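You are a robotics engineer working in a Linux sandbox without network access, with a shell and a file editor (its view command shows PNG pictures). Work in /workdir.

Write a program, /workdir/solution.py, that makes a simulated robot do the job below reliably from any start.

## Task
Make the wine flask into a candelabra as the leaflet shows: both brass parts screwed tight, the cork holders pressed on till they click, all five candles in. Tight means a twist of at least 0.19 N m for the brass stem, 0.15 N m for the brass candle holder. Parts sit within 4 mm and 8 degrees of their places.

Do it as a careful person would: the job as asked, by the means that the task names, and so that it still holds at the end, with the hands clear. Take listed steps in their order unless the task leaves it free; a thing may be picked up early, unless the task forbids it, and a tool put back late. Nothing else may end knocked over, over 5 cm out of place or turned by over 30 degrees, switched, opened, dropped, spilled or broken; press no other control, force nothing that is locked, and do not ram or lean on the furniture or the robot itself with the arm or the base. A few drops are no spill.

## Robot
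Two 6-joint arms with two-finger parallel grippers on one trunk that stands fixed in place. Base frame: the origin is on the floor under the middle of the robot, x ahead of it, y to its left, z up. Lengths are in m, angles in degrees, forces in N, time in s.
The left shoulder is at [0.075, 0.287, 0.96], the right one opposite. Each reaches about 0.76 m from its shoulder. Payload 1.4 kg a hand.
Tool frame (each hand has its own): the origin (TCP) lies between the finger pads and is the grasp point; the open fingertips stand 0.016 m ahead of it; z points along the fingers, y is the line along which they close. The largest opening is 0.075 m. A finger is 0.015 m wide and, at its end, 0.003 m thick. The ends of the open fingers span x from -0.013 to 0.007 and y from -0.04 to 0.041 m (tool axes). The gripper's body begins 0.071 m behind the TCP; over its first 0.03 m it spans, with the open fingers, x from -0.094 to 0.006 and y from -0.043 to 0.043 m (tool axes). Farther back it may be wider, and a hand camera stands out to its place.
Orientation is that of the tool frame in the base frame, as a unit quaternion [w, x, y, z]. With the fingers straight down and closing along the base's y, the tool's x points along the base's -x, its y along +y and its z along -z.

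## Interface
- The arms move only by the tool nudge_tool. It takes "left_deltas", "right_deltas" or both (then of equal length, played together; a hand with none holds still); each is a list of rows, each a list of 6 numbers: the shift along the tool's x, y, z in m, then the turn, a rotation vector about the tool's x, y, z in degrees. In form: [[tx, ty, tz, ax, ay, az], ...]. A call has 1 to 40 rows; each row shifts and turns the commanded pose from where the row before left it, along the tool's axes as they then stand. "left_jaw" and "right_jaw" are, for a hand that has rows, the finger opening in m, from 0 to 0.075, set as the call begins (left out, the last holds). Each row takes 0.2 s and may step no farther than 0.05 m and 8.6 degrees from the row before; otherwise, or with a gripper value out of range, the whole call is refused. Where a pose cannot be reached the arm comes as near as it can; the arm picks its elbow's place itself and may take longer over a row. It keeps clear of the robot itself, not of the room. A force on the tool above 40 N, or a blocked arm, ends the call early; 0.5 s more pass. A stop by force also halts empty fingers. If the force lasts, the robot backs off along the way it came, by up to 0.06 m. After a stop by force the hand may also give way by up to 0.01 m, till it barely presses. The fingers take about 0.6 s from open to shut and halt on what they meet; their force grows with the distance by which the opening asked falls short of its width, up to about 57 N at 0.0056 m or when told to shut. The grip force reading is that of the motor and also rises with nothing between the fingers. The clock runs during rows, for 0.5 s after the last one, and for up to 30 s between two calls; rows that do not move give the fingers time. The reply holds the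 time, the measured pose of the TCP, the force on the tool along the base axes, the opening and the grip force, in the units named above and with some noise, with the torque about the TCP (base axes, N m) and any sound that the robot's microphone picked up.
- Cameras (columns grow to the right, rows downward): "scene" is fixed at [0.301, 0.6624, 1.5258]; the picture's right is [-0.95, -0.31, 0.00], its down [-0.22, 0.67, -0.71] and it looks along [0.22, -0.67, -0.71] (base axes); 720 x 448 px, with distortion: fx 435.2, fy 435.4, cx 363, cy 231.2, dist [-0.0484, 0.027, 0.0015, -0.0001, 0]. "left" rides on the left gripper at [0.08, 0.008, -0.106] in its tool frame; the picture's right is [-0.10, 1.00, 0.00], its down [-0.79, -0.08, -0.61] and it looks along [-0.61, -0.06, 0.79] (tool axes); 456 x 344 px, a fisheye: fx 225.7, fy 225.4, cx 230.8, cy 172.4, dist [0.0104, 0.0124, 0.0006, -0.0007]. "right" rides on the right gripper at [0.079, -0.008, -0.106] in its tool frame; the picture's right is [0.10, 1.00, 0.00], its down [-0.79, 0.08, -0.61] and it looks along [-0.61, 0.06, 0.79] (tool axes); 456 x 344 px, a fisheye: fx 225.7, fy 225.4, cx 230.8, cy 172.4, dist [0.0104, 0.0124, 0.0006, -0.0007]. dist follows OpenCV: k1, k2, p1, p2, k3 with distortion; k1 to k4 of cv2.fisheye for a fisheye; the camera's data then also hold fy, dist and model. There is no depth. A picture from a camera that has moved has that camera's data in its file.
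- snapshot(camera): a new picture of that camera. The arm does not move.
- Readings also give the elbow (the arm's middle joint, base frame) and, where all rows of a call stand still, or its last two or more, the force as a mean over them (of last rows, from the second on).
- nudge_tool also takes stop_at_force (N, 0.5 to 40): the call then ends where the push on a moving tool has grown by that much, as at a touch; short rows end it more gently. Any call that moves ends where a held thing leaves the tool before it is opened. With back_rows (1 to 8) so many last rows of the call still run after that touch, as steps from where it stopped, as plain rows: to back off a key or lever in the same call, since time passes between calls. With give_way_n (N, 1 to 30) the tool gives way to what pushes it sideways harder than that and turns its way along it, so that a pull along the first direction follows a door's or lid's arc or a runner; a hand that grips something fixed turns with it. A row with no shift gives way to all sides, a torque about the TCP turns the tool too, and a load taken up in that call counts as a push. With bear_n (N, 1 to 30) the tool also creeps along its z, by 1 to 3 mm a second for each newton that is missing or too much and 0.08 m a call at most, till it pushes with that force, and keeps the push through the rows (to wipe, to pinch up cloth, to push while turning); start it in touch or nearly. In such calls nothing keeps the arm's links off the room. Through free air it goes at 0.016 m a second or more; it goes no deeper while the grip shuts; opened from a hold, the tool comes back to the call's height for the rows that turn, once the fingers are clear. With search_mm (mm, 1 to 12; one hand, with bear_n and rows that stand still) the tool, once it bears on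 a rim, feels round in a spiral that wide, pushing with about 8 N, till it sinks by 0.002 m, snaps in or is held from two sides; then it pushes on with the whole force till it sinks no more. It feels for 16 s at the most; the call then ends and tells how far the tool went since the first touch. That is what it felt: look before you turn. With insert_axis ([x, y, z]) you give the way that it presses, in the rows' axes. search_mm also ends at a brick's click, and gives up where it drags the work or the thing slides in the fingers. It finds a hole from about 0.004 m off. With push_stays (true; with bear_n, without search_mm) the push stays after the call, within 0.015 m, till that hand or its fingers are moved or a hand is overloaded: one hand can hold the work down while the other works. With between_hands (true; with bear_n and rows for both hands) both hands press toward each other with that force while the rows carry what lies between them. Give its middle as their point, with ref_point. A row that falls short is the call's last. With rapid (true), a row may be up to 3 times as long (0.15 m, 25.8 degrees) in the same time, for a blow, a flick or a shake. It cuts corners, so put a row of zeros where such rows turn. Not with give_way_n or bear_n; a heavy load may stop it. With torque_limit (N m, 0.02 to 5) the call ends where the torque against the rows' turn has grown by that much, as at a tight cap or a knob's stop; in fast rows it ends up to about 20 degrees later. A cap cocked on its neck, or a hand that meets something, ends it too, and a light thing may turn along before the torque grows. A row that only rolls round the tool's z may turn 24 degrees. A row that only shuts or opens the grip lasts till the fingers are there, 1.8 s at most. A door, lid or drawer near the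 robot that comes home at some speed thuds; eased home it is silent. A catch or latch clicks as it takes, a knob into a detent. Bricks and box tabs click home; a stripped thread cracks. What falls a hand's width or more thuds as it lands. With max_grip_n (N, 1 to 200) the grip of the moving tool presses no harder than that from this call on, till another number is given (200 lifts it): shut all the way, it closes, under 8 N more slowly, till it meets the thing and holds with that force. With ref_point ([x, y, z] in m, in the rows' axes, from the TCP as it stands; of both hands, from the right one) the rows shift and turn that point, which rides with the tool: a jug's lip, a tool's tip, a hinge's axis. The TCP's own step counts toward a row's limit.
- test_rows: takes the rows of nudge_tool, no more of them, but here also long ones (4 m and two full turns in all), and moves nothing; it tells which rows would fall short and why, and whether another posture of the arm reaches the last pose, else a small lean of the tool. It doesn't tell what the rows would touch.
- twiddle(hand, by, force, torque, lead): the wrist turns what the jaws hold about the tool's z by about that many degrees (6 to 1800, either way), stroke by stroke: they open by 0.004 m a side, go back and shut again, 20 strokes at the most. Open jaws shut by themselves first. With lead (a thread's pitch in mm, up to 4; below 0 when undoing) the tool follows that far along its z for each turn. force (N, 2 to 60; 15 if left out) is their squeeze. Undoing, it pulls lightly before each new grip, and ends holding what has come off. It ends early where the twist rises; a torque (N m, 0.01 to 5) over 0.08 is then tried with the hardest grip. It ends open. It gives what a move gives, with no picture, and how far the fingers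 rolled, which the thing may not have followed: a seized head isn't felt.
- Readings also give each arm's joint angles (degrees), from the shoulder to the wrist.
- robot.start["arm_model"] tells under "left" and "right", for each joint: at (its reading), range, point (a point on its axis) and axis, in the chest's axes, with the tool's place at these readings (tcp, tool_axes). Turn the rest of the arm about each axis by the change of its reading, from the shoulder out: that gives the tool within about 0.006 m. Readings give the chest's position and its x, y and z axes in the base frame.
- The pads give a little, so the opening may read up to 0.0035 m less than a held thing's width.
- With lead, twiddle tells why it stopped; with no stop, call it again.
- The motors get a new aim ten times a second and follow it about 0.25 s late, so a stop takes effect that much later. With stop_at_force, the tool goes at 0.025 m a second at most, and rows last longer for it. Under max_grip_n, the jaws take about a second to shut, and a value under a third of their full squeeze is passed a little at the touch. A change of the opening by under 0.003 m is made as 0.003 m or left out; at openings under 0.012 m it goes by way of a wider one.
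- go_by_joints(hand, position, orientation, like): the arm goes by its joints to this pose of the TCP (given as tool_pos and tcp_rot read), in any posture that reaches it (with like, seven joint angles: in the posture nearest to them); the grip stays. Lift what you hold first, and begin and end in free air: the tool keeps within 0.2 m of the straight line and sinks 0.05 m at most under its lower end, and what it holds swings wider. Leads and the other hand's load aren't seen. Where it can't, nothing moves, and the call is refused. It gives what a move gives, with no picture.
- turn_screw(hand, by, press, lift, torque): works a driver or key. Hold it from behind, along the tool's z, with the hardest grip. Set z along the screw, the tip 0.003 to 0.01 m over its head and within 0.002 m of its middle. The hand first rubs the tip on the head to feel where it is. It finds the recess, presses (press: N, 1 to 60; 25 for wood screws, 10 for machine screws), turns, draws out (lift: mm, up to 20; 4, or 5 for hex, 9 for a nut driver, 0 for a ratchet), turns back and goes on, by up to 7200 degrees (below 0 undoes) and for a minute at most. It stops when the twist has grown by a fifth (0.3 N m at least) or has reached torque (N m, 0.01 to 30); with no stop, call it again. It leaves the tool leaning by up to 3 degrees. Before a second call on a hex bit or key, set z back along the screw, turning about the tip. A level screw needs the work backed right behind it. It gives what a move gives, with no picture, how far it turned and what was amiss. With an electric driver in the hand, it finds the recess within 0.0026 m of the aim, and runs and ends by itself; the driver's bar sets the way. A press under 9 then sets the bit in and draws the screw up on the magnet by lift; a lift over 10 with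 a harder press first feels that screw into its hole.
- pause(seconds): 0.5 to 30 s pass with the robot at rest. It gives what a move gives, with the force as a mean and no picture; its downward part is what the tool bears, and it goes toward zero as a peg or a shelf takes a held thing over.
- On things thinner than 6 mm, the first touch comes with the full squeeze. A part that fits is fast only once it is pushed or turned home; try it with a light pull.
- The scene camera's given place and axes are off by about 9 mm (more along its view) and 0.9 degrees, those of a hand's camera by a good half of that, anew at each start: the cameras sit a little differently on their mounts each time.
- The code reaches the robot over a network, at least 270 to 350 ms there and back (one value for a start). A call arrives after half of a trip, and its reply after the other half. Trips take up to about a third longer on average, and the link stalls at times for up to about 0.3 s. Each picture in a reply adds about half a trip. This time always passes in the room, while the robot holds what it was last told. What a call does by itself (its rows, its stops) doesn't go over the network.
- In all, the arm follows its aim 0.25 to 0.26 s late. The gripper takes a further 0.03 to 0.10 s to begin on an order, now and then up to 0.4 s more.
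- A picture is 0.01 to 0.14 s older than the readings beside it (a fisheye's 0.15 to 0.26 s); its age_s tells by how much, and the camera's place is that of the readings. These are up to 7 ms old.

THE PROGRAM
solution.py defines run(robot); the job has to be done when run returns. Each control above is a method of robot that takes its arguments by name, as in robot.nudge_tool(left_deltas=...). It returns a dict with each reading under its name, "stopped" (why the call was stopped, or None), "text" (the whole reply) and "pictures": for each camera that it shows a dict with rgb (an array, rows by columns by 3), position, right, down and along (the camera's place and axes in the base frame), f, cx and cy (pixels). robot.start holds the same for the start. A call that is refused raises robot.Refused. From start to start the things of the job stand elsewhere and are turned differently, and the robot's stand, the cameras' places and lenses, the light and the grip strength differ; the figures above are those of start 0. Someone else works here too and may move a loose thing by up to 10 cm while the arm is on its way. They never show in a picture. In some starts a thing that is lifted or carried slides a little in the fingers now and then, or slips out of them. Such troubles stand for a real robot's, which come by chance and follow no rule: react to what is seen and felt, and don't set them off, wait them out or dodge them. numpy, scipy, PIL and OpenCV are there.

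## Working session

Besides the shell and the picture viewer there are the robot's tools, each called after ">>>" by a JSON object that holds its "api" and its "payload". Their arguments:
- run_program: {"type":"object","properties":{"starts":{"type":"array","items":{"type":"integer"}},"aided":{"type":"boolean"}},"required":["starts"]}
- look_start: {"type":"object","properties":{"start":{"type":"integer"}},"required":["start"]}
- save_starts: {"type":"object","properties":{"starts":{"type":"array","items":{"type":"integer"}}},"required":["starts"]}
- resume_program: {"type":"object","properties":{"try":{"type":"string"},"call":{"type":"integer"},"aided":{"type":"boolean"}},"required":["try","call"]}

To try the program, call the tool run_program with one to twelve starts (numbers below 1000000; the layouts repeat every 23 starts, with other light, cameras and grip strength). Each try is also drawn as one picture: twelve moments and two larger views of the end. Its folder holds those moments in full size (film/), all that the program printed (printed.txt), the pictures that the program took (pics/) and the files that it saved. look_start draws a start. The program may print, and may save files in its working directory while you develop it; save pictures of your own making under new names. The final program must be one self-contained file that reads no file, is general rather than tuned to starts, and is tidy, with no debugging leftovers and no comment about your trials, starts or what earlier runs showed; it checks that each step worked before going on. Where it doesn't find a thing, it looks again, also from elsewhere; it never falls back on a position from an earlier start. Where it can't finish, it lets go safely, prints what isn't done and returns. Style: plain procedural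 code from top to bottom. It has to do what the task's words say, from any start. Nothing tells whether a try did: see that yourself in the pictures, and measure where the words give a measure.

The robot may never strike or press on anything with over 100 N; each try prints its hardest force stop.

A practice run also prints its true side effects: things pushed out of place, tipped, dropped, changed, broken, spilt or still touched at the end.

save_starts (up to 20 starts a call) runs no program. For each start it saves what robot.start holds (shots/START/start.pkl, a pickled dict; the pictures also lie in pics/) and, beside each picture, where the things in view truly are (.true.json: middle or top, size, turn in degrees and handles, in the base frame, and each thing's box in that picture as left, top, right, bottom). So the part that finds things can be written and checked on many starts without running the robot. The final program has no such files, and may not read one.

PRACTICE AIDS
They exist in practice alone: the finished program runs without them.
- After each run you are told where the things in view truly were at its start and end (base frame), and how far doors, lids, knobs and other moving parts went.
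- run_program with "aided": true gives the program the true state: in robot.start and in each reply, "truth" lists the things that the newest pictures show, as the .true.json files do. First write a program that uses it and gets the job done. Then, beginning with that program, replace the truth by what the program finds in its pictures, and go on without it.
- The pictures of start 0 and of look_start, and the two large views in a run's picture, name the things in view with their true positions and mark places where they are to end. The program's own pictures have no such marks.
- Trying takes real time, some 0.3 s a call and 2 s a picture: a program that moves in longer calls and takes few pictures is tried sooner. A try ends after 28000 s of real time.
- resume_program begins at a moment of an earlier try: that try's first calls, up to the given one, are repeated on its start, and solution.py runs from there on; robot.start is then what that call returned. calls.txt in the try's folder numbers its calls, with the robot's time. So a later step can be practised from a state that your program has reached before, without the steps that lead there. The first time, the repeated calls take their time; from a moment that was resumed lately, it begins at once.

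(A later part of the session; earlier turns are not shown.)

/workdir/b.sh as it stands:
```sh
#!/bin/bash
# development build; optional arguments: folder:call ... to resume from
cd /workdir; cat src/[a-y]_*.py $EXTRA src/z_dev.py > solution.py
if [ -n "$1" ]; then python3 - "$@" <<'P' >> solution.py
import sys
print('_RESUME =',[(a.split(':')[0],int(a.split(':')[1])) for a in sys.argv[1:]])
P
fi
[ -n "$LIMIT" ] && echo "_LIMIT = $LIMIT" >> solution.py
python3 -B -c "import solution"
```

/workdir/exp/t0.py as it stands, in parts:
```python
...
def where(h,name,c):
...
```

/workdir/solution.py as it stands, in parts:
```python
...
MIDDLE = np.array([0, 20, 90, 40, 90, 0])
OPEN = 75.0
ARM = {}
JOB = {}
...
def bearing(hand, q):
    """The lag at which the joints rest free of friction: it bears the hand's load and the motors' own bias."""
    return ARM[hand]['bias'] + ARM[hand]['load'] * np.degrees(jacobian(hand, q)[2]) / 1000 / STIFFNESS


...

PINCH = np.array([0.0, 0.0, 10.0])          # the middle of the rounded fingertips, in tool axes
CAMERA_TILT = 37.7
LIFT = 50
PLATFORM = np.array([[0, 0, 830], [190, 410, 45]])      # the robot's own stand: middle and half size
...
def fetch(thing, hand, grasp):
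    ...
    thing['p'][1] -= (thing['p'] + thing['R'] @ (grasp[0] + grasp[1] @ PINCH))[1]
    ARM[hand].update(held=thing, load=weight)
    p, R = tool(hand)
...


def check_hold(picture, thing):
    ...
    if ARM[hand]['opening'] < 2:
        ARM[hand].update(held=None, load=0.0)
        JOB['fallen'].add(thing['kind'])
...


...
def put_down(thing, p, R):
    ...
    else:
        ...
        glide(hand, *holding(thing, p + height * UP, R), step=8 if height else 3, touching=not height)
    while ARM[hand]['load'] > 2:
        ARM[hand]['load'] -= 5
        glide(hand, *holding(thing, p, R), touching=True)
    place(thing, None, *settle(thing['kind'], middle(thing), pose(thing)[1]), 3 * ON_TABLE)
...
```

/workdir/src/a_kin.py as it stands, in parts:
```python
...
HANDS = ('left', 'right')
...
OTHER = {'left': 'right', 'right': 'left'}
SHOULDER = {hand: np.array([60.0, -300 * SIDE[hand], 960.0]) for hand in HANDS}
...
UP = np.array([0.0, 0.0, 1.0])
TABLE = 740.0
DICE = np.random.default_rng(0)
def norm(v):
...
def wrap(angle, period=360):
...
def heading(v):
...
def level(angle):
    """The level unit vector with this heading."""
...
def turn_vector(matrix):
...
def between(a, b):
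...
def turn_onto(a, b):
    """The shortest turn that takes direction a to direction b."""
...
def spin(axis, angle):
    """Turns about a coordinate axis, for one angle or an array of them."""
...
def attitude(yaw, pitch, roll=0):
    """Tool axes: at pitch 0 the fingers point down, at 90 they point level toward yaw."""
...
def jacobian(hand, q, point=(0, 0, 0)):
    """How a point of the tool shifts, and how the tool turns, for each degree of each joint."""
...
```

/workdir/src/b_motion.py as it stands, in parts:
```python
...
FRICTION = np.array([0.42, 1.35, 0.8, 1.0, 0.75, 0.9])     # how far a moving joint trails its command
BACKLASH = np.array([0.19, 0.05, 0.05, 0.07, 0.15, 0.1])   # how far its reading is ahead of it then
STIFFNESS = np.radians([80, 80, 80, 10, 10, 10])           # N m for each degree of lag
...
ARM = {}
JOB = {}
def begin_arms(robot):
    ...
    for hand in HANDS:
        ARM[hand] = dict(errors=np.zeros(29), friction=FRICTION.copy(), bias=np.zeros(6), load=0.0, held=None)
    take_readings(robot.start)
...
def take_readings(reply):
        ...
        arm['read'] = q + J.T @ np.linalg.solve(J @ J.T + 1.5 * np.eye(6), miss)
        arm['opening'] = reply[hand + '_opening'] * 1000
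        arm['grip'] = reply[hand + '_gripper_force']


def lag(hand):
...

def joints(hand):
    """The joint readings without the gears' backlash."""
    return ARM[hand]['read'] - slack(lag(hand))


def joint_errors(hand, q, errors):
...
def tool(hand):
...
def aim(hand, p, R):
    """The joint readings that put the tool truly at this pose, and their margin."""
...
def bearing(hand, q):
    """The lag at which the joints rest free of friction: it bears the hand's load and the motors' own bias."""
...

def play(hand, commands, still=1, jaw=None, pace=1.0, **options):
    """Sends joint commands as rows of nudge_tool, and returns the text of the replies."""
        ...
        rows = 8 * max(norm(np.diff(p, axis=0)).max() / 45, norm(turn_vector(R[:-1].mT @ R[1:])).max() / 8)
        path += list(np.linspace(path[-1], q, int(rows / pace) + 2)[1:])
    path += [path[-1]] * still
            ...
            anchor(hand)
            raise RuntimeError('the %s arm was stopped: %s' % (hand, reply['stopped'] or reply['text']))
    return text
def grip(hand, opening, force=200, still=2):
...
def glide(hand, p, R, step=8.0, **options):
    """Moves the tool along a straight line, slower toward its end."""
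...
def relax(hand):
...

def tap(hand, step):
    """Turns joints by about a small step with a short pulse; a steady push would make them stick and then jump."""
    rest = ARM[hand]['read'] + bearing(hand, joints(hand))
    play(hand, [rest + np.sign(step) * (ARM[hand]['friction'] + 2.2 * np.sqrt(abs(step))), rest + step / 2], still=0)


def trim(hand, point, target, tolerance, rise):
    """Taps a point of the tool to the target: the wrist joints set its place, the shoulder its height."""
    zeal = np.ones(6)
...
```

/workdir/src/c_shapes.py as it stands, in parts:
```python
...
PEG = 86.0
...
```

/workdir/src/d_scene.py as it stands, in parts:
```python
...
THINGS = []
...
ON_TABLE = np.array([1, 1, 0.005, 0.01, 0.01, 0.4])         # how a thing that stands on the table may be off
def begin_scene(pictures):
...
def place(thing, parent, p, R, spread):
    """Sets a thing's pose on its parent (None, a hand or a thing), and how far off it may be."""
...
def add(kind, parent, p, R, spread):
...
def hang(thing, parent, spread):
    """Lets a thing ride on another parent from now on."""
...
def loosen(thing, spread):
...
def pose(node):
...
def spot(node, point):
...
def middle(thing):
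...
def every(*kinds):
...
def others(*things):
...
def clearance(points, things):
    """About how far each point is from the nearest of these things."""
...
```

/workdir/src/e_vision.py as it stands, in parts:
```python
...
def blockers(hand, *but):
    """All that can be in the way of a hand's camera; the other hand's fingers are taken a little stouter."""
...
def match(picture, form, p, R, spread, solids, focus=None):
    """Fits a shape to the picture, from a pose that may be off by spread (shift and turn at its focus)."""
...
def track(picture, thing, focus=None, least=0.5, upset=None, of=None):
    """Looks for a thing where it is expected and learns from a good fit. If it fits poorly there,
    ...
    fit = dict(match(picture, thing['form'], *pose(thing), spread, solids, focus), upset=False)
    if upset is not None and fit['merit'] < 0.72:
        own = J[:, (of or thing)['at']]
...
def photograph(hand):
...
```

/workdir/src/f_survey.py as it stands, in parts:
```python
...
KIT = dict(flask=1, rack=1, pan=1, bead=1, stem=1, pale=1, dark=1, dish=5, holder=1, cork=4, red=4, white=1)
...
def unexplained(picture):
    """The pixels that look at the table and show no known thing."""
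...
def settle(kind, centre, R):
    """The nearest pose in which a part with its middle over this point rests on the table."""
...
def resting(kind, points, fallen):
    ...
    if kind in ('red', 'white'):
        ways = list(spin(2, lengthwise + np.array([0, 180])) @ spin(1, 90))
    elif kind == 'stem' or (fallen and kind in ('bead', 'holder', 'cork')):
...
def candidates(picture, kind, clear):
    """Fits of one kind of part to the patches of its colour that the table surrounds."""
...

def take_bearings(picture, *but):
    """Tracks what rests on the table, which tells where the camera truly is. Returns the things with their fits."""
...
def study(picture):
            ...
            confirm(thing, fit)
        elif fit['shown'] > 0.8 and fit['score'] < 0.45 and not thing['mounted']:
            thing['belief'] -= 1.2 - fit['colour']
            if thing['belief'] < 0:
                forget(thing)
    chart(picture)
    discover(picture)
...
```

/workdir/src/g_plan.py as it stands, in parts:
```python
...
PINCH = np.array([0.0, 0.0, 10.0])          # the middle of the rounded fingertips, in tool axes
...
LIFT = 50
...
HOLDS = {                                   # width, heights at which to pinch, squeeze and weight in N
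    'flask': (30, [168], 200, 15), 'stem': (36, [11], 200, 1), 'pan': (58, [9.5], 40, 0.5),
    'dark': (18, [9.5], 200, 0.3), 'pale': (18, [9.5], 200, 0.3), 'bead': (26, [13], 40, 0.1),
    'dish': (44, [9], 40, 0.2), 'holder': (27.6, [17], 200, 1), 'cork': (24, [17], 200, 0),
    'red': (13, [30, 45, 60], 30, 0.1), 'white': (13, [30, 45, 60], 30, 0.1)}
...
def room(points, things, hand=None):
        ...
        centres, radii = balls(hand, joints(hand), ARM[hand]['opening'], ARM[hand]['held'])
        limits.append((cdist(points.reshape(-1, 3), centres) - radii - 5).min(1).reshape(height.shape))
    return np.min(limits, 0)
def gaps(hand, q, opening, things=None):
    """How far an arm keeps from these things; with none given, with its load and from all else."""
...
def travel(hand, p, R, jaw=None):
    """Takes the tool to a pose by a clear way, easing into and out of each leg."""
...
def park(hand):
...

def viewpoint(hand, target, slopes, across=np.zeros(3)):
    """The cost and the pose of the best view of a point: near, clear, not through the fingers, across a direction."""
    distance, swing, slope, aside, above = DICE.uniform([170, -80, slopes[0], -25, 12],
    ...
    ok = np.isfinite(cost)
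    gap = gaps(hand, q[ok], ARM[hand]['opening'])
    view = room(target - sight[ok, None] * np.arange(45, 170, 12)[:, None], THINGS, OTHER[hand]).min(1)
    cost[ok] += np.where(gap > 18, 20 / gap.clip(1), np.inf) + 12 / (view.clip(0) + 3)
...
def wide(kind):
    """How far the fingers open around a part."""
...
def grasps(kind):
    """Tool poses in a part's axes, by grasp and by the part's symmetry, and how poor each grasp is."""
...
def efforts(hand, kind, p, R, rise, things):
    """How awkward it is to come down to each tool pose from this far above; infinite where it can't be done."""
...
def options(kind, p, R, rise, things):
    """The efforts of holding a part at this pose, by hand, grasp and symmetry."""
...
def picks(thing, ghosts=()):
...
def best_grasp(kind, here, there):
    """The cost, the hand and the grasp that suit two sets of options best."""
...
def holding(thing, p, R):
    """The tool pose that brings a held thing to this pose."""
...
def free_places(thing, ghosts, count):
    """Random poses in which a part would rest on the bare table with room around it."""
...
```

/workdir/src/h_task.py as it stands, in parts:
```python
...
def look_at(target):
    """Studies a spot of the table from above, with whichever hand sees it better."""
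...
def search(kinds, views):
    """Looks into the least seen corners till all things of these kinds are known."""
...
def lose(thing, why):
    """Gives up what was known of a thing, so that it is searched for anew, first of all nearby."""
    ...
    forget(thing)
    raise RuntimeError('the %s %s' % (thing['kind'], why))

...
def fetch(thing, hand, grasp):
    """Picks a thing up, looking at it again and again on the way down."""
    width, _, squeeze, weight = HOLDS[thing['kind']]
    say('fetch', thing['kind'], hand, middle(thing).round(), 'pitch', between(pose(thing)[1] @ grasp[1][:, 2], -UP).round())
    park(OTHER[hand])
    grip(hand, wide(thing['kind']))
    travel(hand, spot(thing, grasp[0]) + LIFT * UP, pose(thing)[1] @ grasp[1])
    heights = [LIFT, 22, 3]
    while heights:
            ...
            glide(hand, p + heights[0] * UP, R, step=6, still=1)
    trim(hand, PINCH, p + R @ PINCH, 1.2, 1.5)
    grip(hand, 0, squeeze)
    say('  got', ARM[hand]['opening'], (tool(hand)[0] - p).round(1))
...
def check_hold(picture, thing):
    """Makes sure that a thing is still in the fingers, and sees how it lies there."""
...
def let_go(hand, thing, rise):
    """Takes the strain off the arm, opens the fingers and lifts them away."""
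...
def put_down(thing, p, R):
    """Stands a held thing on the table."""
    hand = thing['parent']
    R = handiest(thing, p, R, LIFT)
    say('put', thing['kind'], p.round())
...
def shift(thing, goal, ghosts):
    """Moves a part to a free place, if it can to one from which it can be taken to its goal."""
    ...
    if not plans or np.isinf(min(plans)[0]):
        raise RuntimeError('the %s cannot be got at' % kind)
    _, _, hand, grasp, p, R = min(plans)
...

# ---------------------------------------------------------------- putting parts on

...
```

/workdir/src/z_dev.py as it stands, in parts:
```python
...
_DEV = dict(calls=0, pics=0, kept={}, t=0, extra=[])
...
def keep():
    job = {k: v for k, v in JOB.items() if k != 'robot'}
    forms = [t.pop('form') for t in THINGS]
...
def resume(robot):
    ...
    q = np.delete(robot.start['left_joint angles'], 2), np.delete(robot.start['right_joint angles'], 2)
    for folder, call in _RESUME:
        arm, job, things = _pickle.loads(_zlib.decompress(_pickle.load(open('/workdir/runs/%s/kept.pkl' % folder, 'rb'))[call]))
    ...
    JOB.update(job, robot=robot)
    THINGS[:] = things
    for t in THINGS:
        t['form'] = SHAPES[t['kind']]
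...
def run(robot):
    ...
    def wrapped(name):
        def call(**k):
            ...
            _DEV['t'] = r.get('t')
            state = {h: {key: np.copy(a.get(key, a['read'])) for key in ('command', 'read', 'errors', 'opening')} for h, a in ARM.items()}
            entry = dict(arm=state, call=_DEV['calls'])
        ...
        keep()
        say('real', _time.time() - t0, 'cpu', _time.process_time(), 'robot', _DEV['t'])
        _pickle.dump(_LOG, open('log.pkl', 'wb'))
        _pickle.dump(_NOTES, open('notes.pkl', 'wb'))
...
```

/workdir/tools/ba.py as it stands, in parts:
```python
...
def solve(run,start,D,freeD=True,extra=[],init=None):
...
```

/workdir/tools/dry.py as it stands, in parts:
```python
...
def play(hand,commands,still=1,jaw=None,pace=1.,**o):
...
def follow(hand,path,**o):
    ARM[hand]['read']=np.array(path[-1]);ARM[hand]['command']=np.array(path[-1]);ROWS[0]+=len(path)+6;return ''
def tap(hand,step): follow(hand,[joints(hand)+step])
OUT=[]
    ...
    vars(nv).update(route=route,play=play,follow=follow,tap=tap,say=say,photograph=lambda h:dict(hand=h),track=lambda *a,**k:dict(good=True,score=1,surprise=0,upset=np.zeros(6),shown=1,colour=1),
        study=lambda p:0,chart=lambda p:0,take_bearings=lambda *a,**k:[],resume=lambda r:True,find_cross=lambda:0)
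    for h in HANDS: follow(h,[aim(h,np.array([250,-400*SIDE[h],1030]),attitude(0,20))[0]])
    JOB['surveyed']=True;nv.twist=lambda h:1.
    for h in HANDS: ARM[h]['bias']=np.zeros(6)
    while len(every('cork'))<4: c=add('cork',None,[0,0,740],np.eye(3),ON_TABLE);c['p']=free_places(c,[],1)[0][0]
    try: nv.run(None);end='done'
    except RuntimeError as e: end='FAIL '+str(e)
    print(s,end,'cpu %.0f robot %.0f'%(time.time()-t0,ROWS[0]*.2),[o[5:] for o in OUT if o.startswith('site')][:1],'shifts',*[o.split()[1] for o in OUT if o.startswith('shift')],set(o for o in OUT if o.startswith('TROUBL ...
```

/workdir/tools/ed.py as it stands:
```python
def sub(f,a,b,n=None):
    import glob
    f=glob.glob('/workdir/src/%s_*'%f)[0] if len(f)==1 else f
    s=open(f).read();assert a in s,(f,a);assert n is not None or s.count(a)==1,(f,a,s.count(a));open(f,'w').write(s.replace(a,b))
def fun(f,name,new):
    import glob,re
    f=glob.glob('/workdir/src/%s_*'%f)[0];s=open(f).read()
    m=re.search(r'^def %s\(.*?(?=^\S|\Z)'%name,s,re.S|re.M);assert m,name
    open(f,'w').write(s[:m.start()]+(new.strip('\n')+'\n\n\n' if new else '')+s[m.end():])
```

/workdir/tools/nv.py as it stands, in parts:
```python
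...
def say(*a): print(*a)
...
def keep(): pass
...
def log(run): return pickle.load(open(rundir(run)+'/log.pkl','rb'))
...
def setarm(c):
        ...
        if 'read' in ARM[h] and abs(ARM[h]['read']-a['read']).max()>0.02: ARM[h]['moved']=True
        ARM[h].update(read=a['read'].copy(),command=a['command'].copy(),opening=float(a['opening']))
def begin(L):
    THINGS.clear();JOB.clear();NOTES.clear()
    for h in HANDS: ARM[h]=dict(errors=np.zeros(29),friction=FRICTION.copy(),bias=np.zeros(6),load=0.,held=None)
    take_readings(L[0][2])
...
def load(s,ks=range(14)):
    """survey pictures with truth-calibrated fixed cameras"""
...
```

```bash
cd /workdir && cat > v/e.py <<'E'
from ed import *
# ---- motion
sub('b',"BACKLASH = np.array([0.19, 0.05, 0.05, 0.07, 0.15, 0.1])   # how far its reading is ahead of it then",
        "BACKLASH = np.array([0.165, 0.03, 0.04, 0.03, 0.03, 0.05])  # how far its reading is ahead of it then")
sub('b',"ARM[hand] = dict(errors=np.zeros(29), friction=FRICTION.copy(), bias=np.zeros(6), load=0.0, held=None)",
        "ARM[hand] = dict(errors=np.zeros(29), friction=FRICTION, bias=np.zeros(6), load=0.0, held=None)")
sub('b',"""        arm['opening'] = reply""","""        arm['joints'] = arm.get('joints', q).clip(arm['read'] - BACKLASH, arm['read'] + BACKLASH)
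        arm['opening'] = reply""")
sub('b',"        arm['grip'] = reply[hand + '_gripper_force']\n","")
fun('b','slack','')
fun('b','joints','''
def joints(hand):
    """The joint readings without the gears' backlash."""
    return ARM[hand]['joints']
''')
sub('b',"def play(hand, commands, still=1, jaw=None, pace=1.0, **options):","def play(hand, commands, still=1, jaw=None, **options):")
sub('b',"int(rows / pace) + 2","int(rows) + 2")
sub('b',"reply['stopped'] or reply['text']))","reply['stopped'] or 'it fell short'))")
fun('b','follow','''
def learn_friction(hand, way, excess):
    """Takes note that joints which went this way trailed their commands by that much more than expected."""
    arm = ARM[hand]
    arm['bias'] = (arm['bias'] + 0.4 * excess * way).clip(-2, 2)
    arm['friction'] = (arm['friction'] + 0.15 * excess * abs(way)).clip(0.7 * FRICTION, 1.4 * FRICTION)


def follow(hand, path, touching=False, **options):
    """Leads the joints along a path, each command ahead of it by the joint's friction."""
    arm, last = ARM[hand], joints(hand)
    lead = arm['command'] - last - bearing(hand, last)
    run, commands = np.zeros(6), []
    for q in path:
        way = np.sign(q - last) * (abs(q - last) > 0.04)
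        lead = np.where(way, way * (arm['friction'] + BACKLASH), lead)
        run = np.where(way * run < 0, 0, run) + (q - last) * abs(way)
        for passed in ([q] if commands else [last, q]):
            commands.append(passed + lead + bearing(hand, passed))
        last = np.where(way, q, last)
    text = play(hand, commands, **options)
    if not touching:
        way = np.sign(run) * (abs(run) > 0.5)
        learn_friction(hand, way, way * (last - joints(hand)).clip(-1, 1))
    return text
''')
fun('b','tap','''
def tap(hand, step):
    """Turns joints by about a small step with a short pulse; a steady push would make them stick and then jump."""
    q, way = joints(hand), np.sign(step)
    rest = ARM[hand]['read'] + bearing(hand, q)
    play(hand, [rest + way * (ARM[hand]['friction'] + 2.2 * np.sqrt(abs(step))), rest + step / 2], still=0)
    learn_friction(hand, way, np.sqrt(abs(step)) - np.sqrt((way * (joints(hand) - q)).clip(0)))
''')
fun('b','trim','''
def trim(hand, point, target, tolerance, way=UP):
    """Taps the wrist joints till a point of the tool lies on the line that runs this way through the target."""
    flatten = np.c_[np.eye(2), -way[:2] / way[2]]
    for _ in range(14):
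        p, R = tool(hand)
        miss = flatten @ (target - p - R @ point)
        if norm(miss) < tolerance:
            return
        J = flatten @ jacobian(hand, joints(hand), point)[:3, 3:5]
        step = np.linalg.solve(J, miss).clip(-1.2, 1.2)
        tap(hand, np.r_[0, 0, 0, step * (abs(step) * norm(J.T) > 0.6 * tolerance), 0])
        say('    tap', miss.round(1))


def dip(hand, point, drop):
    """Lowers a point of the tool by the shoulder alone, so that no other joint's friction jerks it aside.
    Where it falls short, it pushes a few newtons harder. Tells whether it got there."""
    q, shoulder = joints(hand), np.eye(6)[1] * np.sign(drop)
    goal = q + shoulder * abs(drop / jacobian(hand, q, point)[2, 1])
    follow(hand, np.linspace(q, goal, int(abs(drop) / 1.5) + 2)[1:], touching=True)
    for _ in range(4):
        short = (goal - joints(hand)) @ shoulder
        if short < 0.25 or lag(hand)[1] > FRICTION[1] + 0.6:
            break
        play(hand, [ARM[hand]['command'] + shoulder * min(short, 0.4)])
    return short < 0.25


def wiggle(hand):
    """Circles the wrist's commands just past its friction, which frees a part that has caught on an edge."""
    circle = level(np.arange(0, 721, 60))[:, :2] * np.r_[np.linspace(0.9, 1.7, 12), 0][:, None]
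    return play(hand, ARM[hand]['command'] + FRICTION * np.pad(circle, ((0, 0), (3, 1))))
''')
sub('e',"if upset is not None and fit['merit'] < 0.72:","if upset is not None and fit['merit'] < (0.72 if focus is None else least):")
# ---- plan
sub('g',"- radii - 5).min(1)","- radii - 22).min(1)")
sub('g','''def viewpoint(hand, target, slopes, across=np.zeros(3)):
    """The cost and the pose of the best view of a point: near, clear, not through the fingers, across a direction."""''',
'''def viewpoint(hand, target, slopes, across=np.zeros(3), sink=0):
    """The cost and the pose of the best view of a point: near, clear, not through the fingers, across a direction,
    and with room for the other hand to sink that far."""''')
sub('g',"""    gap = gaps(hand, q[ok], ARM[hand]['opening'])
    view""","""    gap = np.min([gaps(hand, aim(hand, p[ok] + rise * UP, R[ok])[0], ARM[hand]['opening']) for rise in {0, sink}], 0)
    view""")
# ---- survey
sub('f',"""        ways = list(spin(2, lengthwise + np.array([0, 180])) @ spin(1, 90))""","""        ways += list(spin(2, lengthwise + np.array([0, 180])) @ spin(1, 90))""")
sub('f',"""        elif fit['shown'] > 0.8 and fit['score'] < 0.45 and not thing['mounted']:
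            thing['belief'] -= 1.2 - fit['colour']
            if thing['belief'] < 0:
                forget(thing)
""","""        elif fit['shown'] > 0.5 and thing['kind'] in ('flask', 'rack') and mounted('flask'):
            find_again(picture, thing)
        elif fit['shown'] > 0.8 and fit['score'] < 0.45:
            thing['belief'] -= 1.2 - fit['colour']
            if thing['belief'] < 0:
                forget(thing)
""")
sub('f','''def take_bearings(''','''def find_again(picture, thing):
    """Looks all over the picture for the flask or the rack, which take their parts along when they are moved."""
    riders = [other for other in THINGS if rides_on(other, thing)]
    THINGS[:] = others(*riders)
    fits = list(candidates(picture, thing['kind'], unexplained(picture)))
    THINGS.extend(riders)
    for fit in fits:
        if 8 < norm(fit['p'] - thing['p']) < 130:
            turned = wrap(heading(fit['R'][:, 0]) - heading(thing['R'][:, 0]), 180) * (thing['kind'] == 'rack')
            place(thing, None, np.r_[fit['p'][:2], TABLE], spin(2, turned) @ thing['R'], 8 * ON_TABLE)
            say('FOUND AGAIN', thing['kind'], thing['p'])
            track(picture, thing)


def take_bearings(''')
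fun('d','forget','''
def mounted(*kinds):
    return [thing for thing in every(*kinds) if thing['mounted']]


def rides_on(node, thing):
    return node is thing or (isinstance(node, dict) and rides_on(node['parent'], thing))


def forget(thing):
    THINGS[:] = [other for other in THINGS if not rides_on(other, thing)]
''')
# ---- task
s=open('src/h_task.py').read()
i=s.index("# ---------------------------------------------------------------- putting parts on")
old=s[i:]
open('old/h_tail.py','w').write(old)
open('src/h_task.py','w').write(s[:i])
E
./py v/e.py && cat > src/i_mount.py <<'E'
# ---------------------------------------------------------------- putting parts on

HOVER = 16
ON_SEAT = np.array([0.3, 0.3, 0.4, 1, 1, 0])        # how a part may sit off on its seat
SWIVEL = np.array([0.2, 0.2, 0.5, 0.3, 0.3, 5])     # and a wooden arm, which is free to turn there


def seat_pose(kind, base, seat, height=0.0):
    """The pose of a part this high over its seat. The dark arm goes along the table, the pale one across it."""
    R = pose(base)[1] if kind == 'pale' else turn_onto(UP, pose(base)[1][:, 2])
    return spot(base, seat + height * UP), R @ spin(2, 90)


def bring(kind, base, seat, entry):
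    """Picks up the handiest part of a kind so that it can go on its seat, if need be after shifting it."""
    for _ in range(5):
        if len(every(kind)) < KIT[kind]:
            search([kind], 12 if len(every(kind)) == len(mounted(kind)) else 2)
        parts = [thing for thing in every(kind) if not thing['mounted']]
        if not parts:
            raise RuntimeError('no %s was found' % NAMES[kind])
        goal = options(kind, *seat_pose(kind, base, seat), entry + HOVER, others(*parts))
        goal += np.where(grasps(kind)[2] > 2, np.inf, 0)
        plans = [(*best_grasp(kind, picks(thing), goal), thing) for thing in parts]
        cost, hand, grasp, thing = min(plans, key=lambda plan: plan[0])
        if cost < np.inf:
            say('bring', kind, cost)
            fetch(thing, hand, grasp)
            return thing
        shift(min(parts, key=lambda thing: picks(thing).min()), goal, [])
    raise RuntimeError('no way was found to bring the %s' % NAMES[kind])


def inspect(hand, focus):
    """Looks at a point of the candelabra and at the part that is held there. Tells whether both were seen."""
    picture, seen = photograph(hand), False
    for distance, _, thing in sorted((clearance(focus[None], [thing])[0], thing['number'], thing) for thing in mounted(*KIT)):
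        if distance < 50:
            fit = track(picture, thing, focus, 0.45, None if seen else 6 * ON_TABLE, mounted('flask')[0])
            say('  see', thing['kind'], hand[0], '%.2f %.0f' % (fit['score'], fit['surprise']), fit['upset'])
            seen |= fit['good']
    return all([check_hold(picture, arm['held']) for arm in ARM.values() if arm['held']]) and seen


def offset(thing, base, seat, height=0.0):
    """How far a part is from this height over its seat, by what both hands see."""
    if not any([inspect(hand, spot(base, seat + height * UP)) for hand in HANDS]):
        raise RuntimeError('the %s and its seat cannot be seen' % NAMES[thing['kind']])
    return pose(thing)[0] - spot(base, seat + height * UP)


def watch(hand, target, sink):
    """Takes a hand to where its camera sees the other hand's work from the side."""
    cost, _, p, R = viewpoint(hand, target, (5, 25), np.cross(tool(OTHER[hand])[1][:, 1], UP), sink)
    say('  watch', cost, norm(p + R @ ARM[hand]['camera']['p'] - target).round())
    if cost < np.inf:
        travel(hand, p, R)


def line_up(thing, base, seat, entry, symmetry, bias):
    """Brings a held part just over where it goes on, so that the arc of a dip meets that place."""
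    hand, off = thing['parent'], offset(thing, base, seat, entry)
    for count in range(7):
        mouth, R = seat_pose(thing['kind'], base, seat, entry)
        arc = jacobian(hand, joints(hand), thing['p'])[:3, 1]
        miss = norm(off - bias - off[2] * arc / arc[2])
        askew = between(pose(thing)[1][:, 2], R[:, 2])
        say('  line', off.round(2), 'miss %.2f askew %.1f' % (miss, askew))
        if miss < 0.4 + 0.03 * count and askew < 2.5 and 0.8 < off[2] < 8:
            return
        if miss > 5 or askew > 2.5:
            glide(hand, *holding(thing, mouth + (7 if askew < 5 else 12) * UP, R @ symmetry), step=3)
        elif not 1.5 < off[2] < 7:
            dip(hand, thing['p'], off[2] - 4.5)
        trim(hand, thing['p'], mouth + bias, 0.3 if miss < 2 else 0.8, arc)
        off = offset(thing, base, seat, entry)


def enter(thing, base, seat, entry, symmetry):
    """Gets a held part started on its rod, peg or socket. After a miss it aims a hair aside."""
    hand = thing['parent']
    for count in range(6):
        if count % 3 == 0:
            watch(OTHER[hand], spot(base, seat + (entry - 8) * UP), entry + HOVER)
        line_up(thing, base, seat, entry, symmetry, 0.2 * count * level(137.5 * count))
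        if not dip(hand, thing['p'], pose(thing)[0][2] - spot(base, seat + (entry - min(entry, 6)) * UP)[2]):
            say('  wiggle', (pose(thing)[0] - spot(base, seat + entry * UP)).round(1))
            wiggle(hand)
        loosen(mounted('flask')[0], 0.4 * ON_TABLE)
        off = offset(thing, base, seat, entry)
        say('  DIP', thing['kind'], count, off.round(1), lag(hand).round(1))
        if off[2] < -2.5 and norm(off[:2]) < 2.5:
            return
        dip(hand, thing['p'], off[2] - 5)
    raise RuntimeError('the %s does not go on' % NAMES[thing['kind']])


def lower(thing, base, seat, height):
    """Slides a held part, which its rod or socket guides, to this height over its seat."""
    hand = thing['parent']
    p, R = tool(hand)
    drop = pose(thing)[0][2] - spot(base, seat + height * UP)[2]
    if abs(drop) > 7:
        glide(hand, p - drop * pose(base)[1][:, 2], R, step=4, touching=True)
        drop -= p[2] - tool(hand)[0][2]
    if drop > 1.5 and not dip(hand, thing['p'], drop):
        wiggle(hand)


def interlock(pale, dark, seat, symmetry):
    """Turns the pale arm on the rod till it is square to the dark one, and lets their notches take each other."""
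    hand = pale['parent']
    lower(pale, dark, seat, 19)
    for count in range(10):
        offset(pale, dark, seat, 14)
        p, R = seat_pose('pale', dark, seat, 19)
        skew = turn_vector(pose(pale)[1] @ (R @ symmetry).T)[2]
        say('  skew', skew, (pose(pale)[0] - p).round(1))
        if abs(skew) < 0.7 + 0.1 * count:
            if not dip(hand, pale['p'], pose(pale)[0][2] - p[2] + 12):
                wiggle(hand)
            if offset(pale, dark, seat, 14)[2] < -2.5:
                return
            lower(pale, dark, seat, 21)
        glide(hand, *holding(pale, p, R @ symmetry), step=3, touching=True)
    raise RuntimeError('the wooden arms do not lock into each other')


def sits(thing, hand):
    """Tells whether a hand's camera shows a part on its seat."""
    picture, seat = photograph(hand), thing['p']
    for other in mounted(*KIT):
        if other is not thing and norm(middle(other) - middle(thing)) < 100 and other['kind'] != 'dark':
            track(picture, other)
    if thing['kind'] in ('dark', 'pale'):
        fit = track(picture, thing, least=0.4, upset=SWIVEL, of=mounted('dark')[0])
    else:
        fit = track(picture, thing, least=0.4, upset=[1, 1, 4, 4, 4, 0])
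    say('  ON', thing['kind'], hand[0], '%.2f %.2f %.2f' % (fit['score'], fit['colour'], fit['shown']), fit['upset'], (thing['p'] - seat).round(1), between(thing['R'][:, 2], UP).round(1))
    return fit['good'] and fit['colour'] > 0.15 and norm(thing['p'] - seat) < 3 and between(thing['R'][:, 2], UP) < 7


def is_on(thing):
    """Looks from several sides whether a part is on its seat."""
    for hand, slopes in zip(HANDS * 2, ((10, 30), (10, 30), (30, 60), (30, 60))):
        park(OTHER[hand])
        cost, _, p, R = viewpoint(hand, middle(thing), slopes)
        if cost < np.inf:
            travel(hand, p, R)
            if sits(thing, hand):
                return True
    return False


def fell_on(kind, base, seat):
    """Tells whether a part that went missing lies on its seat."""
    if kind not in JOB['fallen'] or len(every(kind)) >= KIT[kind]:
        return False
    thing = add(kind, base, seat, pose(base)[1].T @ seat_pose(kind, base, seat)[1], ON_SEAT)
    try:
        thing['mounted'] = is_on(thing)
    finally:
        if not thing['mounted']:
            forget(thing)
    return thing['mounted']


def mount(kind, base, seat, entry):
    """Puts a part on its seat. It meets its rod, peg or socket at the height entry over that seat."""
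    if len(every(kind)) < KIT[kind]:
        search([kind], 3)
    if fell_on(kind, base, seat):
        return
    thing = bring(kind, base, seat, entry)
    hand = thing['parent']
    p, R = seat_pose(kind, base, seat)
    symmetry = R.T @ handiest(thing, p, R, entry + HOVER)
    travel(hand, *holding(thing, p + (entry + HOVER) * UP, R @ symmetry))
    enter(thing, base, seat, entry, symmetry)
    if kind == 'pale':
        interlock(thing, base, seat, symmetry)
    for _ in range(3):
        lower(thing, base, seat, 0)
        height = offset(thing, base, seat)[2]
        say('  down', (pose(thing)[0] - spot(base, seat)).round(1))
        if height < (8 if kind == 'cork' else 3):
            break
    else:
        raise RuntimeError('the %s does not go down' % NAMES[kind])
    hang(thing, base, ON_SEAT + SWIVEL * (kind == 'dark') / 3)
    R = turn_onto(thing['R'][:, 2], UP) @ thing['R']
    if kind == 'pale':
        R = spin(2, 90 * np.sign(R[1, 0]))
    thing.update(p=seat + max(height, 0) * (kind == 'cork') * UP, R=R, mounted=True)
    let_go(hand, thing, min(entry + HOVER, 35))
    if not any([sits(thing, looking) for looking in HANDS]) and not is_on(thing):
        JOB['fallen'].add(kind)
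        lose(thing, 'did not stay on')


# ---------------------------------------------------------------- screwing and pressing

THREADS = {'stem': (184.5, 10), 'holder': (72.5, 24)}       # height when screwed down, and most strokes to get there


def twist(hand):
    """The clockwise torque that the hand exerts, judged by how far the joints trail their commands."""
    q = joints(hand)
    J = jacobian(hand, q, PINCH) * np.repeat([np.degrees(1e-3), 1], 3)[:, None]
    way = np.linalg.solve(J, [0, 0, 0, 0, 0, -1])
    torques = (lag(hand) - bearing(hand, q) - FRICTION * np.tanh(20 * way)) * STIFFNESS
    likely = np.diag([3, 3, 6, 0.1, 0.1, 1]) ** 2
    noise = np.diag(FRICTION * STIFFNESS * [0.4, 0.6, 0.6, 0.5, 0.2, 0.15]) ** 2
    return -(likely @ J @ np.linalg.solve(J.T @ likely @ J + noise, torques))[5]


def waist(thing):
    return spot(thing, (HOLDS[thing['kind']][1][0] + 1) * UP)


def reach_for(thing):
    """Puts the open fingers over a mounted part, at the start of the widest clockwise stroke that a hand can make."""
    kind, plans = thing['kind'], []
    for hand in HANDS:
        for pitch in (25, 30, 35):
            yaws = heading(middle(thing) - SHOULDER[hand]) + np.arange(55, -51, -5)
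            R = attitude(yaws, pitch)
            cost = efforts(hand, kind, waist(thing) - R @ PINCH, R, 20, others(thing))
            R = max(np.split(R, np.flatnonzero(cost > 8)), key=len)[1:]
            plans.append((-len(R), np.median(cost), hand, pitch, R))
    _, _, hand, _, stroke = min(plans)
    if len(stroke) < 5:
        raise RuntimeError('the %s cannot be got at' % NAMES[kind])
    park(OTHER[hand])
    grip(hand, wide(kind))
    travel(hand, waist(thing) - stroke[0] @ PINCH + 20 * UP, stroke[0])
    inspect(hand, waist(thing))
    return hand, stroke


def wring(thing, hand, stroke, limit):
    """Grips a mounted part and turns it through a stroke, or till the twist passes a limit. Returns the twists.
    The hand bears down meanwhile, so that the thread takes and the flask stays put."""
    flask = mounted('flask')[0]
    loosen(thing, [0.05, 0.05, 0.4, 0.1, 0.1, 0])
    if not inspect(hand, waist(thing)):
        raise RuntimeError('the %s cannot be seen' % NAMES[thing['kind']])
    if norm((spot(hand, PINCH) - waist(thing)) / [4, 4, 2.5]) > 1:
        glide(hand, waist(thing) - stroke[0] @ PINCH, stroke[0], step=4)
    trim(hand, PINCH, waist(thing), 1.8)
    grip(hand, 0)
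    if ARM[hand]['opening'] < HOLDS[thing['kind']][0] - 6:
        raise RuntimeError('the %s was not caught' % NAMES[thing['kind']])
    centre, felt = np.r_[waist(thing)[:2], spot(hand, PINCH)[2]], []
    ARM[hand]['load'] = -8.0
    for R in np.array_split(stroke, len(stroke) // 6 + 1):
        follow(hand, aim(hand, centre - R @ PINCH, R)[0], touching=True, still=0)
        felt.append(twist(hand))
        if felt[-1] > limit or norm((spot(hand, PINCH) - centre)[:2]) > 12:
            break
    ARM[hand]['load'] = 0.0
    relax(hand)
    drift = (spot(hand, PINCH) - centre) * [1, 1, 0]
    say('  stroke', np.array(felt), thing['p'].round(1), flask['p'].round(1), ARM[hand]['opening'], drift.round(1))
    if norm(drift) > 3:
        flask['p'] += drift
    loosen(flask, (0.3 + 0.4 * norm(drift)) * ON_TABLE)
    grip(hand, wide(thing['kind']))
    return felt


def screw(kind):
    """Turns a brass part clockwise, stroke by stroke, till it is down and takes a twist well over what is asked."""
    thing, (down, most) = mounted(kind)[0], THREADS[kind]
    hand, stroke = reach_for(thing)
    say('screw', kind, hand, len(stroke))
    felt, free, stiff = [], 0.15, 0
    for _ in range(most):
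        felt += wring(thing, hand, stroke, free + 0.35)
        free = min(np.median(felt[:12] + [0.15] * 4), 0.3)
        stiff = (stiff + 1) * (felt[-1] > free + 0.35 or min(felt[-3:]) > free + 0.23)
        if stiff and thing['p'][2] < down + min(1.2 * stiff, 3):
            R = tool(hand)[1]
            glide(hand, waist(thing) - R @ PINCH + 20 * UP, R)
            inspect(hand, waist(thing))
            return
        follow(hand, aim(hand, waist(thing) - stroke @ PINCH, stroke)[0][::-1], still=2)
    raise RuntimeError('the %s does not get tight' % NAMES[kind])


def find_cross():
    """Sees how far the wooden arms have turned along with the screwing."""
    arms = mounted('dark') + mounted('pale')
    for hand in HANDS:
        park(OTHER[hand])
        travel(hand, *viewpoint(hand, middle(arms[0]) + 30 * UP, (30, 60))[2:])
        picture = photograph(hand)
        solids = blockers(hand, *arms)
        spread = np.diag([2, 2, 2, 0.5, 0.5, 2.5]) ** 2
        fits = [[match(picture, arm['form'], pose(arm)[0], spin(2, angle) @ pose(arm)[1], spread, solids) for arm in arms]
                for angle in range(0, 180, 6)]
        scores = [dark['score'] + pale['score'] + 0.1 * (dark['colour'] + pale['colour']) for dark, pale in fits]
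        say('cross', np.array(scores))
        loosen(mounted('flask')[0], 2 * ON_TABLE)
        arms[0]['R'] = spin(2, 6 * np.argmax(scores)) @ arms[0]['R']
        loosen(arms[0], 0.6 * SWIVEL)
        take_bearings(picture)
        if not any([track(picture, arm)['good'] for arm in arms]):
            raise RuntimeError('the wooden arms cannot be seen')
        say('  heading', [heading(pose(arm)[1][:, 0]).round(1) for arm in arms])


E
cat > src/j_job.py <<'E'
# ---------------------------------------------------------------- the job

ROD = 82                                    # height of the rod's end over the stem's rim


def stack(kind, below, height, entry):
    if not mounted(kind):
        mount(kind, mounted(below)[0], height * UP, entry)


def on_peg(kind, height):
    """Puts a part on the farthest peg that lacks one."""
    pegs = [(arm, np.array([x, 0, height])) for arm in mounted('dark', 'pale') for x in (-PEG, PEG)
            if clearance(spot(arm, [x, 0, height])[None], mounted(kind))[0] > 20]
    if pegs:
        mount(kind, *max(pegs, key=lambda peg: spot(*peg)[0]), 26.4 - height)


def empty_sockets():
    return [socket for socket in mounted('cork', 'holder') if not any(thing['parent'] is socket for thing in THINGS)]


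def set_candle():
    """Fills the socket that is farthest from the arm which fetches the candles, so that none stands in the way."""
    search(['rack'], 8)
    if not every('rack'):
        raise RuntimeError('the candles were not found')
    shoulder = min(SHOULDER.values(), key=lambda shoulder: norm(shoulder - every('rack')[0]['p']))
    for socket in sorted(empty_sockets(), key=lambda socket: -norm(middle(socket) - shoulder))[:1]:
        mount('white' if socket['kind'] == 'holder' else 'red', socket, 12 * UP, 16)


def back_off(hand):
    """Lets go of what a hand isn't carrying, and lifts it clear."""
    held = ARM[hand]['held']
    ARM[hand]['load'] = HOLDS[held['kind']][3] if held else 0.0
    relax(hand)
    if not held:
        grip(hand, ARM[hand]['opening'] + 14)
    if gaps(hand, joints(hand)[None], ARM[hand]['opening'])[0] < 15 and not (held and held['kind'] == 'flask'):
        p, R = tool(hand)
        glide(hand, p + 70 * UP, R, step=5, touching=True)
    if held:
        check_hold(photograph(hand), held)


def set_aside(hand):
    """Puts what a hand holds on a free place of the table."""
    thing = ARM[hand]['held']
    if not thing:
        return
    park(OTHER[hand])
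    places = [settle('flask', middle(thing), np.eye(3))] if thing['kind'] == 'flask' else free_places(thing, [], 40)
    if not places:
        raise RuntimeError('there is no place for the %s' % NAMES[thing['kind']])
    put_down(thing, *min(places, key=lambda place: turns_of(thing, *place, LIFT)[0].min()))


def clear_hands():
    """Leaves both hands empty and away from the work, as far as that can be done."""
    for action in (back_off, set_aside, park):
        for hand in HANDS:
            try:
                action(hand)
            except (RuntimeError, JOB['robot'].Refused) as trouble:
                print('While clearing the hands:', trouble)
                say('CLEARING', trouble)


def attempt(action, *arguments):
    """Does a step. When something goes wrong, it clears the hands, looks again and starts the step anew."""
    for count in range(7):
        try:
            for thing in every('flask', 'rack') if count > 1 else ():
                look_at(middle(thing))
            action(*arguments)
            return True
        except (RuntimeError, JOB['robot'].Refused) as trouble:
            print('Trouble:', trouble)
            say('TROUBLE', trouble)
            clear_hands()
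            keep()
    return False


STEPS = [('look the table over', survey),
         ('stand the flask within reach', set_flask),
         ('lay out the parts', lay_out),
         ('put the brass stem on', stack, 'stem', 'flask', 189, 12),
         ('screw the brass stem tight', screw, 'stem'),
         ('put the copper pan on', stack, 'pan', 'stem', 22, ROD - 22),
         ('put the dark arm on', stack, 'dark', 'stem', 32.4, ROD - 32.4),
         ('put the pale arm across it', stack, 'pale', 'dark', 0, ROD - 39.4),
         ('put the bead on', stack, 'bead', 'stem', 46.4, ROD - 46.4),
         ('put the middle drip dish on', stack, 'dish', 'stem', 70.4, ROD - 70.4),
         ('put the brass holder on', stack, 'holder', 'stem', 77, ROD - 77),
         ('screw the brass holder tight', screw, 'holder'),
         ('see where the pegs are', find_cross),
         *[('put a drip dish on a peg', on_peg, 'dish', 14)] * 4,
         *[('put a cork holder on a peg', on_peg, 'cork', 16)] * 4,
         *[('put a candle in', set_candle)] * 5]


def run(robot):
    if not resume(robot):
        begin_arms(robot)
        begin_scene(robot.start['pictures'])
        JOB['steps'] = list(STEPS)
    steps = JOB['steps']
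    while steps and attempt(*steps[0][1:]):
        steps.pop(0)
        say('STEP', steps and steps[0][0])
        keep()
    clear_hands()
    print('Not done: ' + ', '.join(step[0] for step in steps) if steps else 'The candelabra is complete.')
E
cat > v/e.py <<'E'
from ed import *
fun('g','handiest','''
def turns_of(thing, p, R, rise):
    """The turns that leave a held part looking as at this pose, after their efforts."""
    turns = R @ spin(2, np.arange(0, 360, 180 if thing['kind'] in ('dark', 'pale') else 5))
    return efforts(thing['parent'], thing['kind'], *holding(thing, p, turns), rise, others(thing)), turns


def handiest(thing, p, R, rise):
    cost, turns = turns_of(thing, p, R, rise)
    if np.isinf(cost.min()):
        raise RuntimeError('the %s does not lie in the fingers as it should' % NAMES[thing['kind']])
    return turns[cost.argmin()]
''')
sub('f',"TWINS =","""NAMES = dict(flask='flask', rack='candle rack', pan='copper pan', bead='bead', stem='brass stem', pale='pale arm',
             dark='dark arm', dish='drip dish', holder='brass holder', cork='cork holder', red='red candle',
             white='white candle')
TWINS =""")
sub('h',"'the %s %s' % (thing['kind'], why)","'the %s %s' % (NAMES[thing['kind']], why)")
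sub('h',"'the %s cannot be got at' % kind","'the %s cannot be got at' % NAMES[kind]")
sub('h',"heights = [LIFT, 22, 3]","heights = [LIFT, 20, 0.3]")
sub('h',"""    trim(hand, PINCH, p + R @ PINCH, 1.2, 1.5)
""","""    trim(hand, PINCH, p + R @ PINCH, 1.2)
    if abs(tool(hand)[0][2] - p[2]) > 1.8:
        dip(hand, PINCH, tool(hand)[0][2] - p[2])
        trim(hand, PINCH, p + R @ PINCH, 1.5)
""")
sub('h',"""    say('fetch',""","""    if any(arm['held'] for arm in ARM.values()):
        raise RuntimeError('a hand is not free')
    say('fetch',""")
sub('h',"""    say('fetch',""","""    keep()
    say('fetch',""")
sub('h',"            keep()\n        pitch","        pitch")
sub('z',"    job = {k: v for k, v in JOB.items() if k != 'robot'}","    job = dict({k: v for k, v in JOB.items() if k != 'robot'}, steps=len(STEPS) - len(JOB['steps']))")
sub('z',"    for folder, call in _RESUME:","    for folder, call, *step in _RESUME:")
sub('z',"    THINGS[:] = things\n","""    JOB['steps'] = STEPS[(step or [job.get('steps')])[0]:]
    for a in ARM.values():
        a.setdefault('joints', a['read'])
    THINGS[:] = things
""")
sub('z',"('command', 'read', 'errors', 'opening')","('command', 'read', 'errors', 'opening', 'joints', 'bias', 'friction')")
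sub('z',"'cpu', _time.process_time(), 'robot', _DEV['t'])","'cpu', _time.process_time(), 'robot', _DEV['t'])\n        print('calls', _DEV['calls'], 'steps left', len(JOB['steps']))")
sub('b.sh',"""[(a.split(':')[0],int(a.split(':')[1])) for a in sys.argv[1:]]""","""[(a.split(':')[0],*map(int,a.split(':')[1:])) for a in sys.argv[1:]]""")
sub('tools/nv.py',"ARM[h].update(read=a['read'].copy(),","ARM[h].update(joints=a.get('joints',a['read']-BACKLASH*np.tanh(1.6*(a['command']-a['read'])/FRICTION)).copy(),read=a['read'].copy(),")
sub('tools/dry.py',"ARM[hand]['read']=np.array(path[-1]);","ARM[hand]['joints']=ARM[hand]['read']=np.array(path[-1]);")
sub('tools/dry.py',",resume=lambda r:True,find_cross=lambda:0)",",resume=lambda r:True,print=lambda *a:0)")
sub('tools/dry.py',"JOB['surveyed']=True;nv.twist=lambda h:1.","""JOB['surveyed']=True;nv.twist=lambda h:1.;JOB['robot']=types.SimpleNamespace(Refused=KeyError)
    angle=DICE.uniform(0,180)
    def cross(): d=mounted('dark')[0];d['R']=spin(2,angle)@d['R']
    def scr(k): mounted(k)[0]['p'][2]=THREADS[k][0];screw(k)
    JOB['steps']=[(a,cross if f is find_cross else scr if f is screw else f,*r) for a,f,*r in STEPS[1:]]""")
sub('tools/dry.py',"try: nv.run(None);end='done'","try: nv.run(None);end='FAIL '+JOB['steps'][0][0] if JOB['steps'] else 'done'")
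sub('tools/dry.py',"'slow',sum(","'angle %.0f'%(angle%90),'max bring %.0f'%max(float(o.split()[2]) for o in OUT if o.startswith('bring')),'watch',sorted(round(float(o.split()[1]),0) for o in OUT if o.startswith('  watch'))[-3:],'slow',sum(")
sub('tools/dry.py',"c['p']=free_places(c,[],1)[0][0]","c['p']=min(free_places(c,[],20),key=lambda x:norm(x[0]-[350,-350,740]))[0]")
E
./py v/e.py && ./b.sh && cat > v/q.py <<'E'
from nv import *
L=log('34_0')
for t,c,r in L[-4:]: print(t,c['call'],r.get('t'),r.get('right_opening'),r.get('right_gripper_force'),r.get('right_tool_pos'))
E
./py v/q.py; timeout 500 ./py tools/dry.py "[3]"
```

```text
nudge_tool 192 443.4 0.0603 0.0 [0.3746, -0.2242, 0.7706]
nudge_tool 193 444.8 0.0353 56.9 [0.3743, -0.2242, 0.7707]
nudge_tool 194 447.4 0.0 40.9 [0.3739, -0.2244, 0.8111]
go_by_joints 195 448.4 0.0 41.2 [0.3739, -0.2245, 0.8111]
3 done cpu 35 robot 1188 ['[400. -20. 740.] from [455. -55. 740.]'] shifts holder cork set() angle 25 max bring 11 watch [5.0, 5.0, 6.0] slow 0
```

```bash
cd /workdir && cat > v/e.py <<'E'
from ed import *
sub('b',"load=0.0, held=None","load=0 * UP, held=None")
sub('b',"ARM[hand]['load'] * np.degrees(jacobian(hand, q)[2]) / 1000 / STIFFNESS","ARM[hand]['load'] @ np.degrees(jacobian(hand, q, PINCH)[:3]) / 1000 / STIFFNESS")
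sub('g',"PINCH = np.array([0.0, 0.0, 10.0])          # the middle of the rounded fingertips, in tool axes\n","")
sub('b',"OPEN = 75.0\n","PINCH = np.array([0.0, 0.0, 10.0])                         # the middle of the rounded fingertips, in tool axes\nOPEN = 75.0\n")
sub('h',"load=weight)","load=weight * UP)")
sub('h',"load=0.0)","load=0 * UP)",0)
sub('h',"""    while ARM[hand]['load'] > 2:
        ARM[hand]['load'] -= 5
""","""    while ARM[hand]['load'][2] > 2:
        ARM[hand]['load'] -= 5 * UP
""")
sub('i',"['load'] = -8.0","['load'] = -8 * UP")
sub('i',"['load'] = 0.0","['load'] = 0 * UP")
sub('j',"HOLDS[held['kind']][3] if held else 0.0","(HOLDS[held['kind']][3] if held else 0) * UP")
sub('z',"        a.setdefault('joints', a['read'])\n","        a.setdefault('joints', a['read'])\n        a['load'] = a['load'] * UP\n")
sub('tools/nv.py',"load=0.,","load=0*UP,")
sub('tools/dry.py',"ARM[h]['bias']=np.zeros(6)","ARM[h].update(bias=np.zeros(6),load=0*UP)")
sub('i','''def find_cross(''','''def press(cork):
    """Sets the fingertips on a cork holder's rim and bears down harder and harder till it clicks.
    The push leans a little toward the flask's foot, so that the flask doesn't tip."""
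    rim, plans = spot(cork, 34 * UP), []
    for hand in HANDS:
        R = attitude(heading(rim - SHOULDER[hand]) + np.arange(-40, 41, 10), np.arange(10, 41, 5)[:, None]).reshape(-1, 3, 3)
        cost = efforts(hand, 'cork', rim - R @ PINCH, R, 20, others(cork)) + between(R[..., 2], -UP) / 20
        plans.append((cost.min(), hand, R[cost.argmin()]))
    _, hand, R = min(plans)
    park(OTHER[hand])
    grip(hand, 17)
    travel(hand, rim - R @ PINCH + 20 * UP, R)
    for height in (8, 3):
        if not inspect(hand, rim):
            raise RuntimeError('the cork holder cannot be seen')
        rim = spot(cork, 34 * UP)
        glide(hand, rim - R @ PINCH + height * UP, R, step=3)
    trim(hand, PINCH, rim, 0.8, jacobian(hand, joints(hand), PINCH)[:3, 1])
    inspect(hand, rim)
    for push in range(2, 31, 2):
        ARM[hand]['load'] = push * (0.1 * level(heading(mounted('flask')[0]['p'] - rim)) - UP)
        q = aim(hand, np.r_[rim[:2], spot(hand, PINCH)[2]] - R @ PINCH, R)[0]
        text = play(hand, [q + bearing(hand, q) + FRICTION * [0, 1, 0, 0, 0, 0]], still=2)
        say('  press', push, (spot(hand, PINCH) - rim).round(1))
        cork['clicked'] = 'click' in text
        if cork['clicked'] or norm((spot(hand, PINCH) - rim) / [6, 6, 12]) > 1:
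            break
    inspect(hand, rim)
    ARM[hand]['load'] = 0 * UP
    relax(hand)
    glide(hand, rim - R @ PINCH + 20 * UP, R)
    loosen(cork, [0, 0, 2, 1, 1, 0])
    inspect(hand, rim)
    say('  PRESSED', cork['clicked'], cork['p'])


def find_cross(''')
sub('j',"""         *[('put a cork holder on a peg', on_peg, 'cork', 16)] * 4,""","""         *[('put a cork holder on a peg', on_peg, 'cork', 16), ('press it till it clicks', press_corks)] * 4,""")
sub('j','''def empty_sockets(''','''def press_corks():
    for cork in mounted('cork'):
        if 'clicked' not in cork:
            press(cork)


def empty_sockets(''')
E
./py v/e.py && grep "STEP\|kept" runs/034_start1/say.txt | tail -2; ./py -c "
import pickle
for s in (0,1,3,5): print(s,list(pickle.load(open('runs/034_start%d/kept.pkl'%s,'rb'))))"; LIMIT=2400 ./b.sh 034_start1:547:8; cat >> solution.py <<'E'
_resume = resume
def resume(robot):
    _resume(robot)
    pale, dark = mounted('pale')[0], mounted('dark')[0]
    hang(pale, dark, ON_SEAT)
    pale.update(p=0 * UP, R=spin(2, 90))
    loosen(dark, SWIVEL)
    return True
E
```

```text
[286|79] STEP dark
[478|127] STEP pale
0 [34, 66, 86, 107, 132, 183, 195]
1 [34, 113, 125, 161, 223, 234, 286, 298, 478, 492, 547]
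3 [34, 56, 78, 89, 116, 179, 191, 231, 243, 351, 365, 555]
5 [34, 54, 78, 102, 142, 176, 238, 248]
```

```bash
cd /workdir && timeout 300 ./py tools/dry.py "[1]" && (nohup ./py tools/dry.py "range(23)" > v/dry.txt 2>&1 &)
```

```text
1 FAIL screw the brass stem tight cpu 14 robot 452 ['[400. -20. 740.] from [410.  -3. 740.]'] shifts bead cork stem {"TROUBLE 'stem'"} angle 25 max bring 5 watch [5.0] slow 0
```

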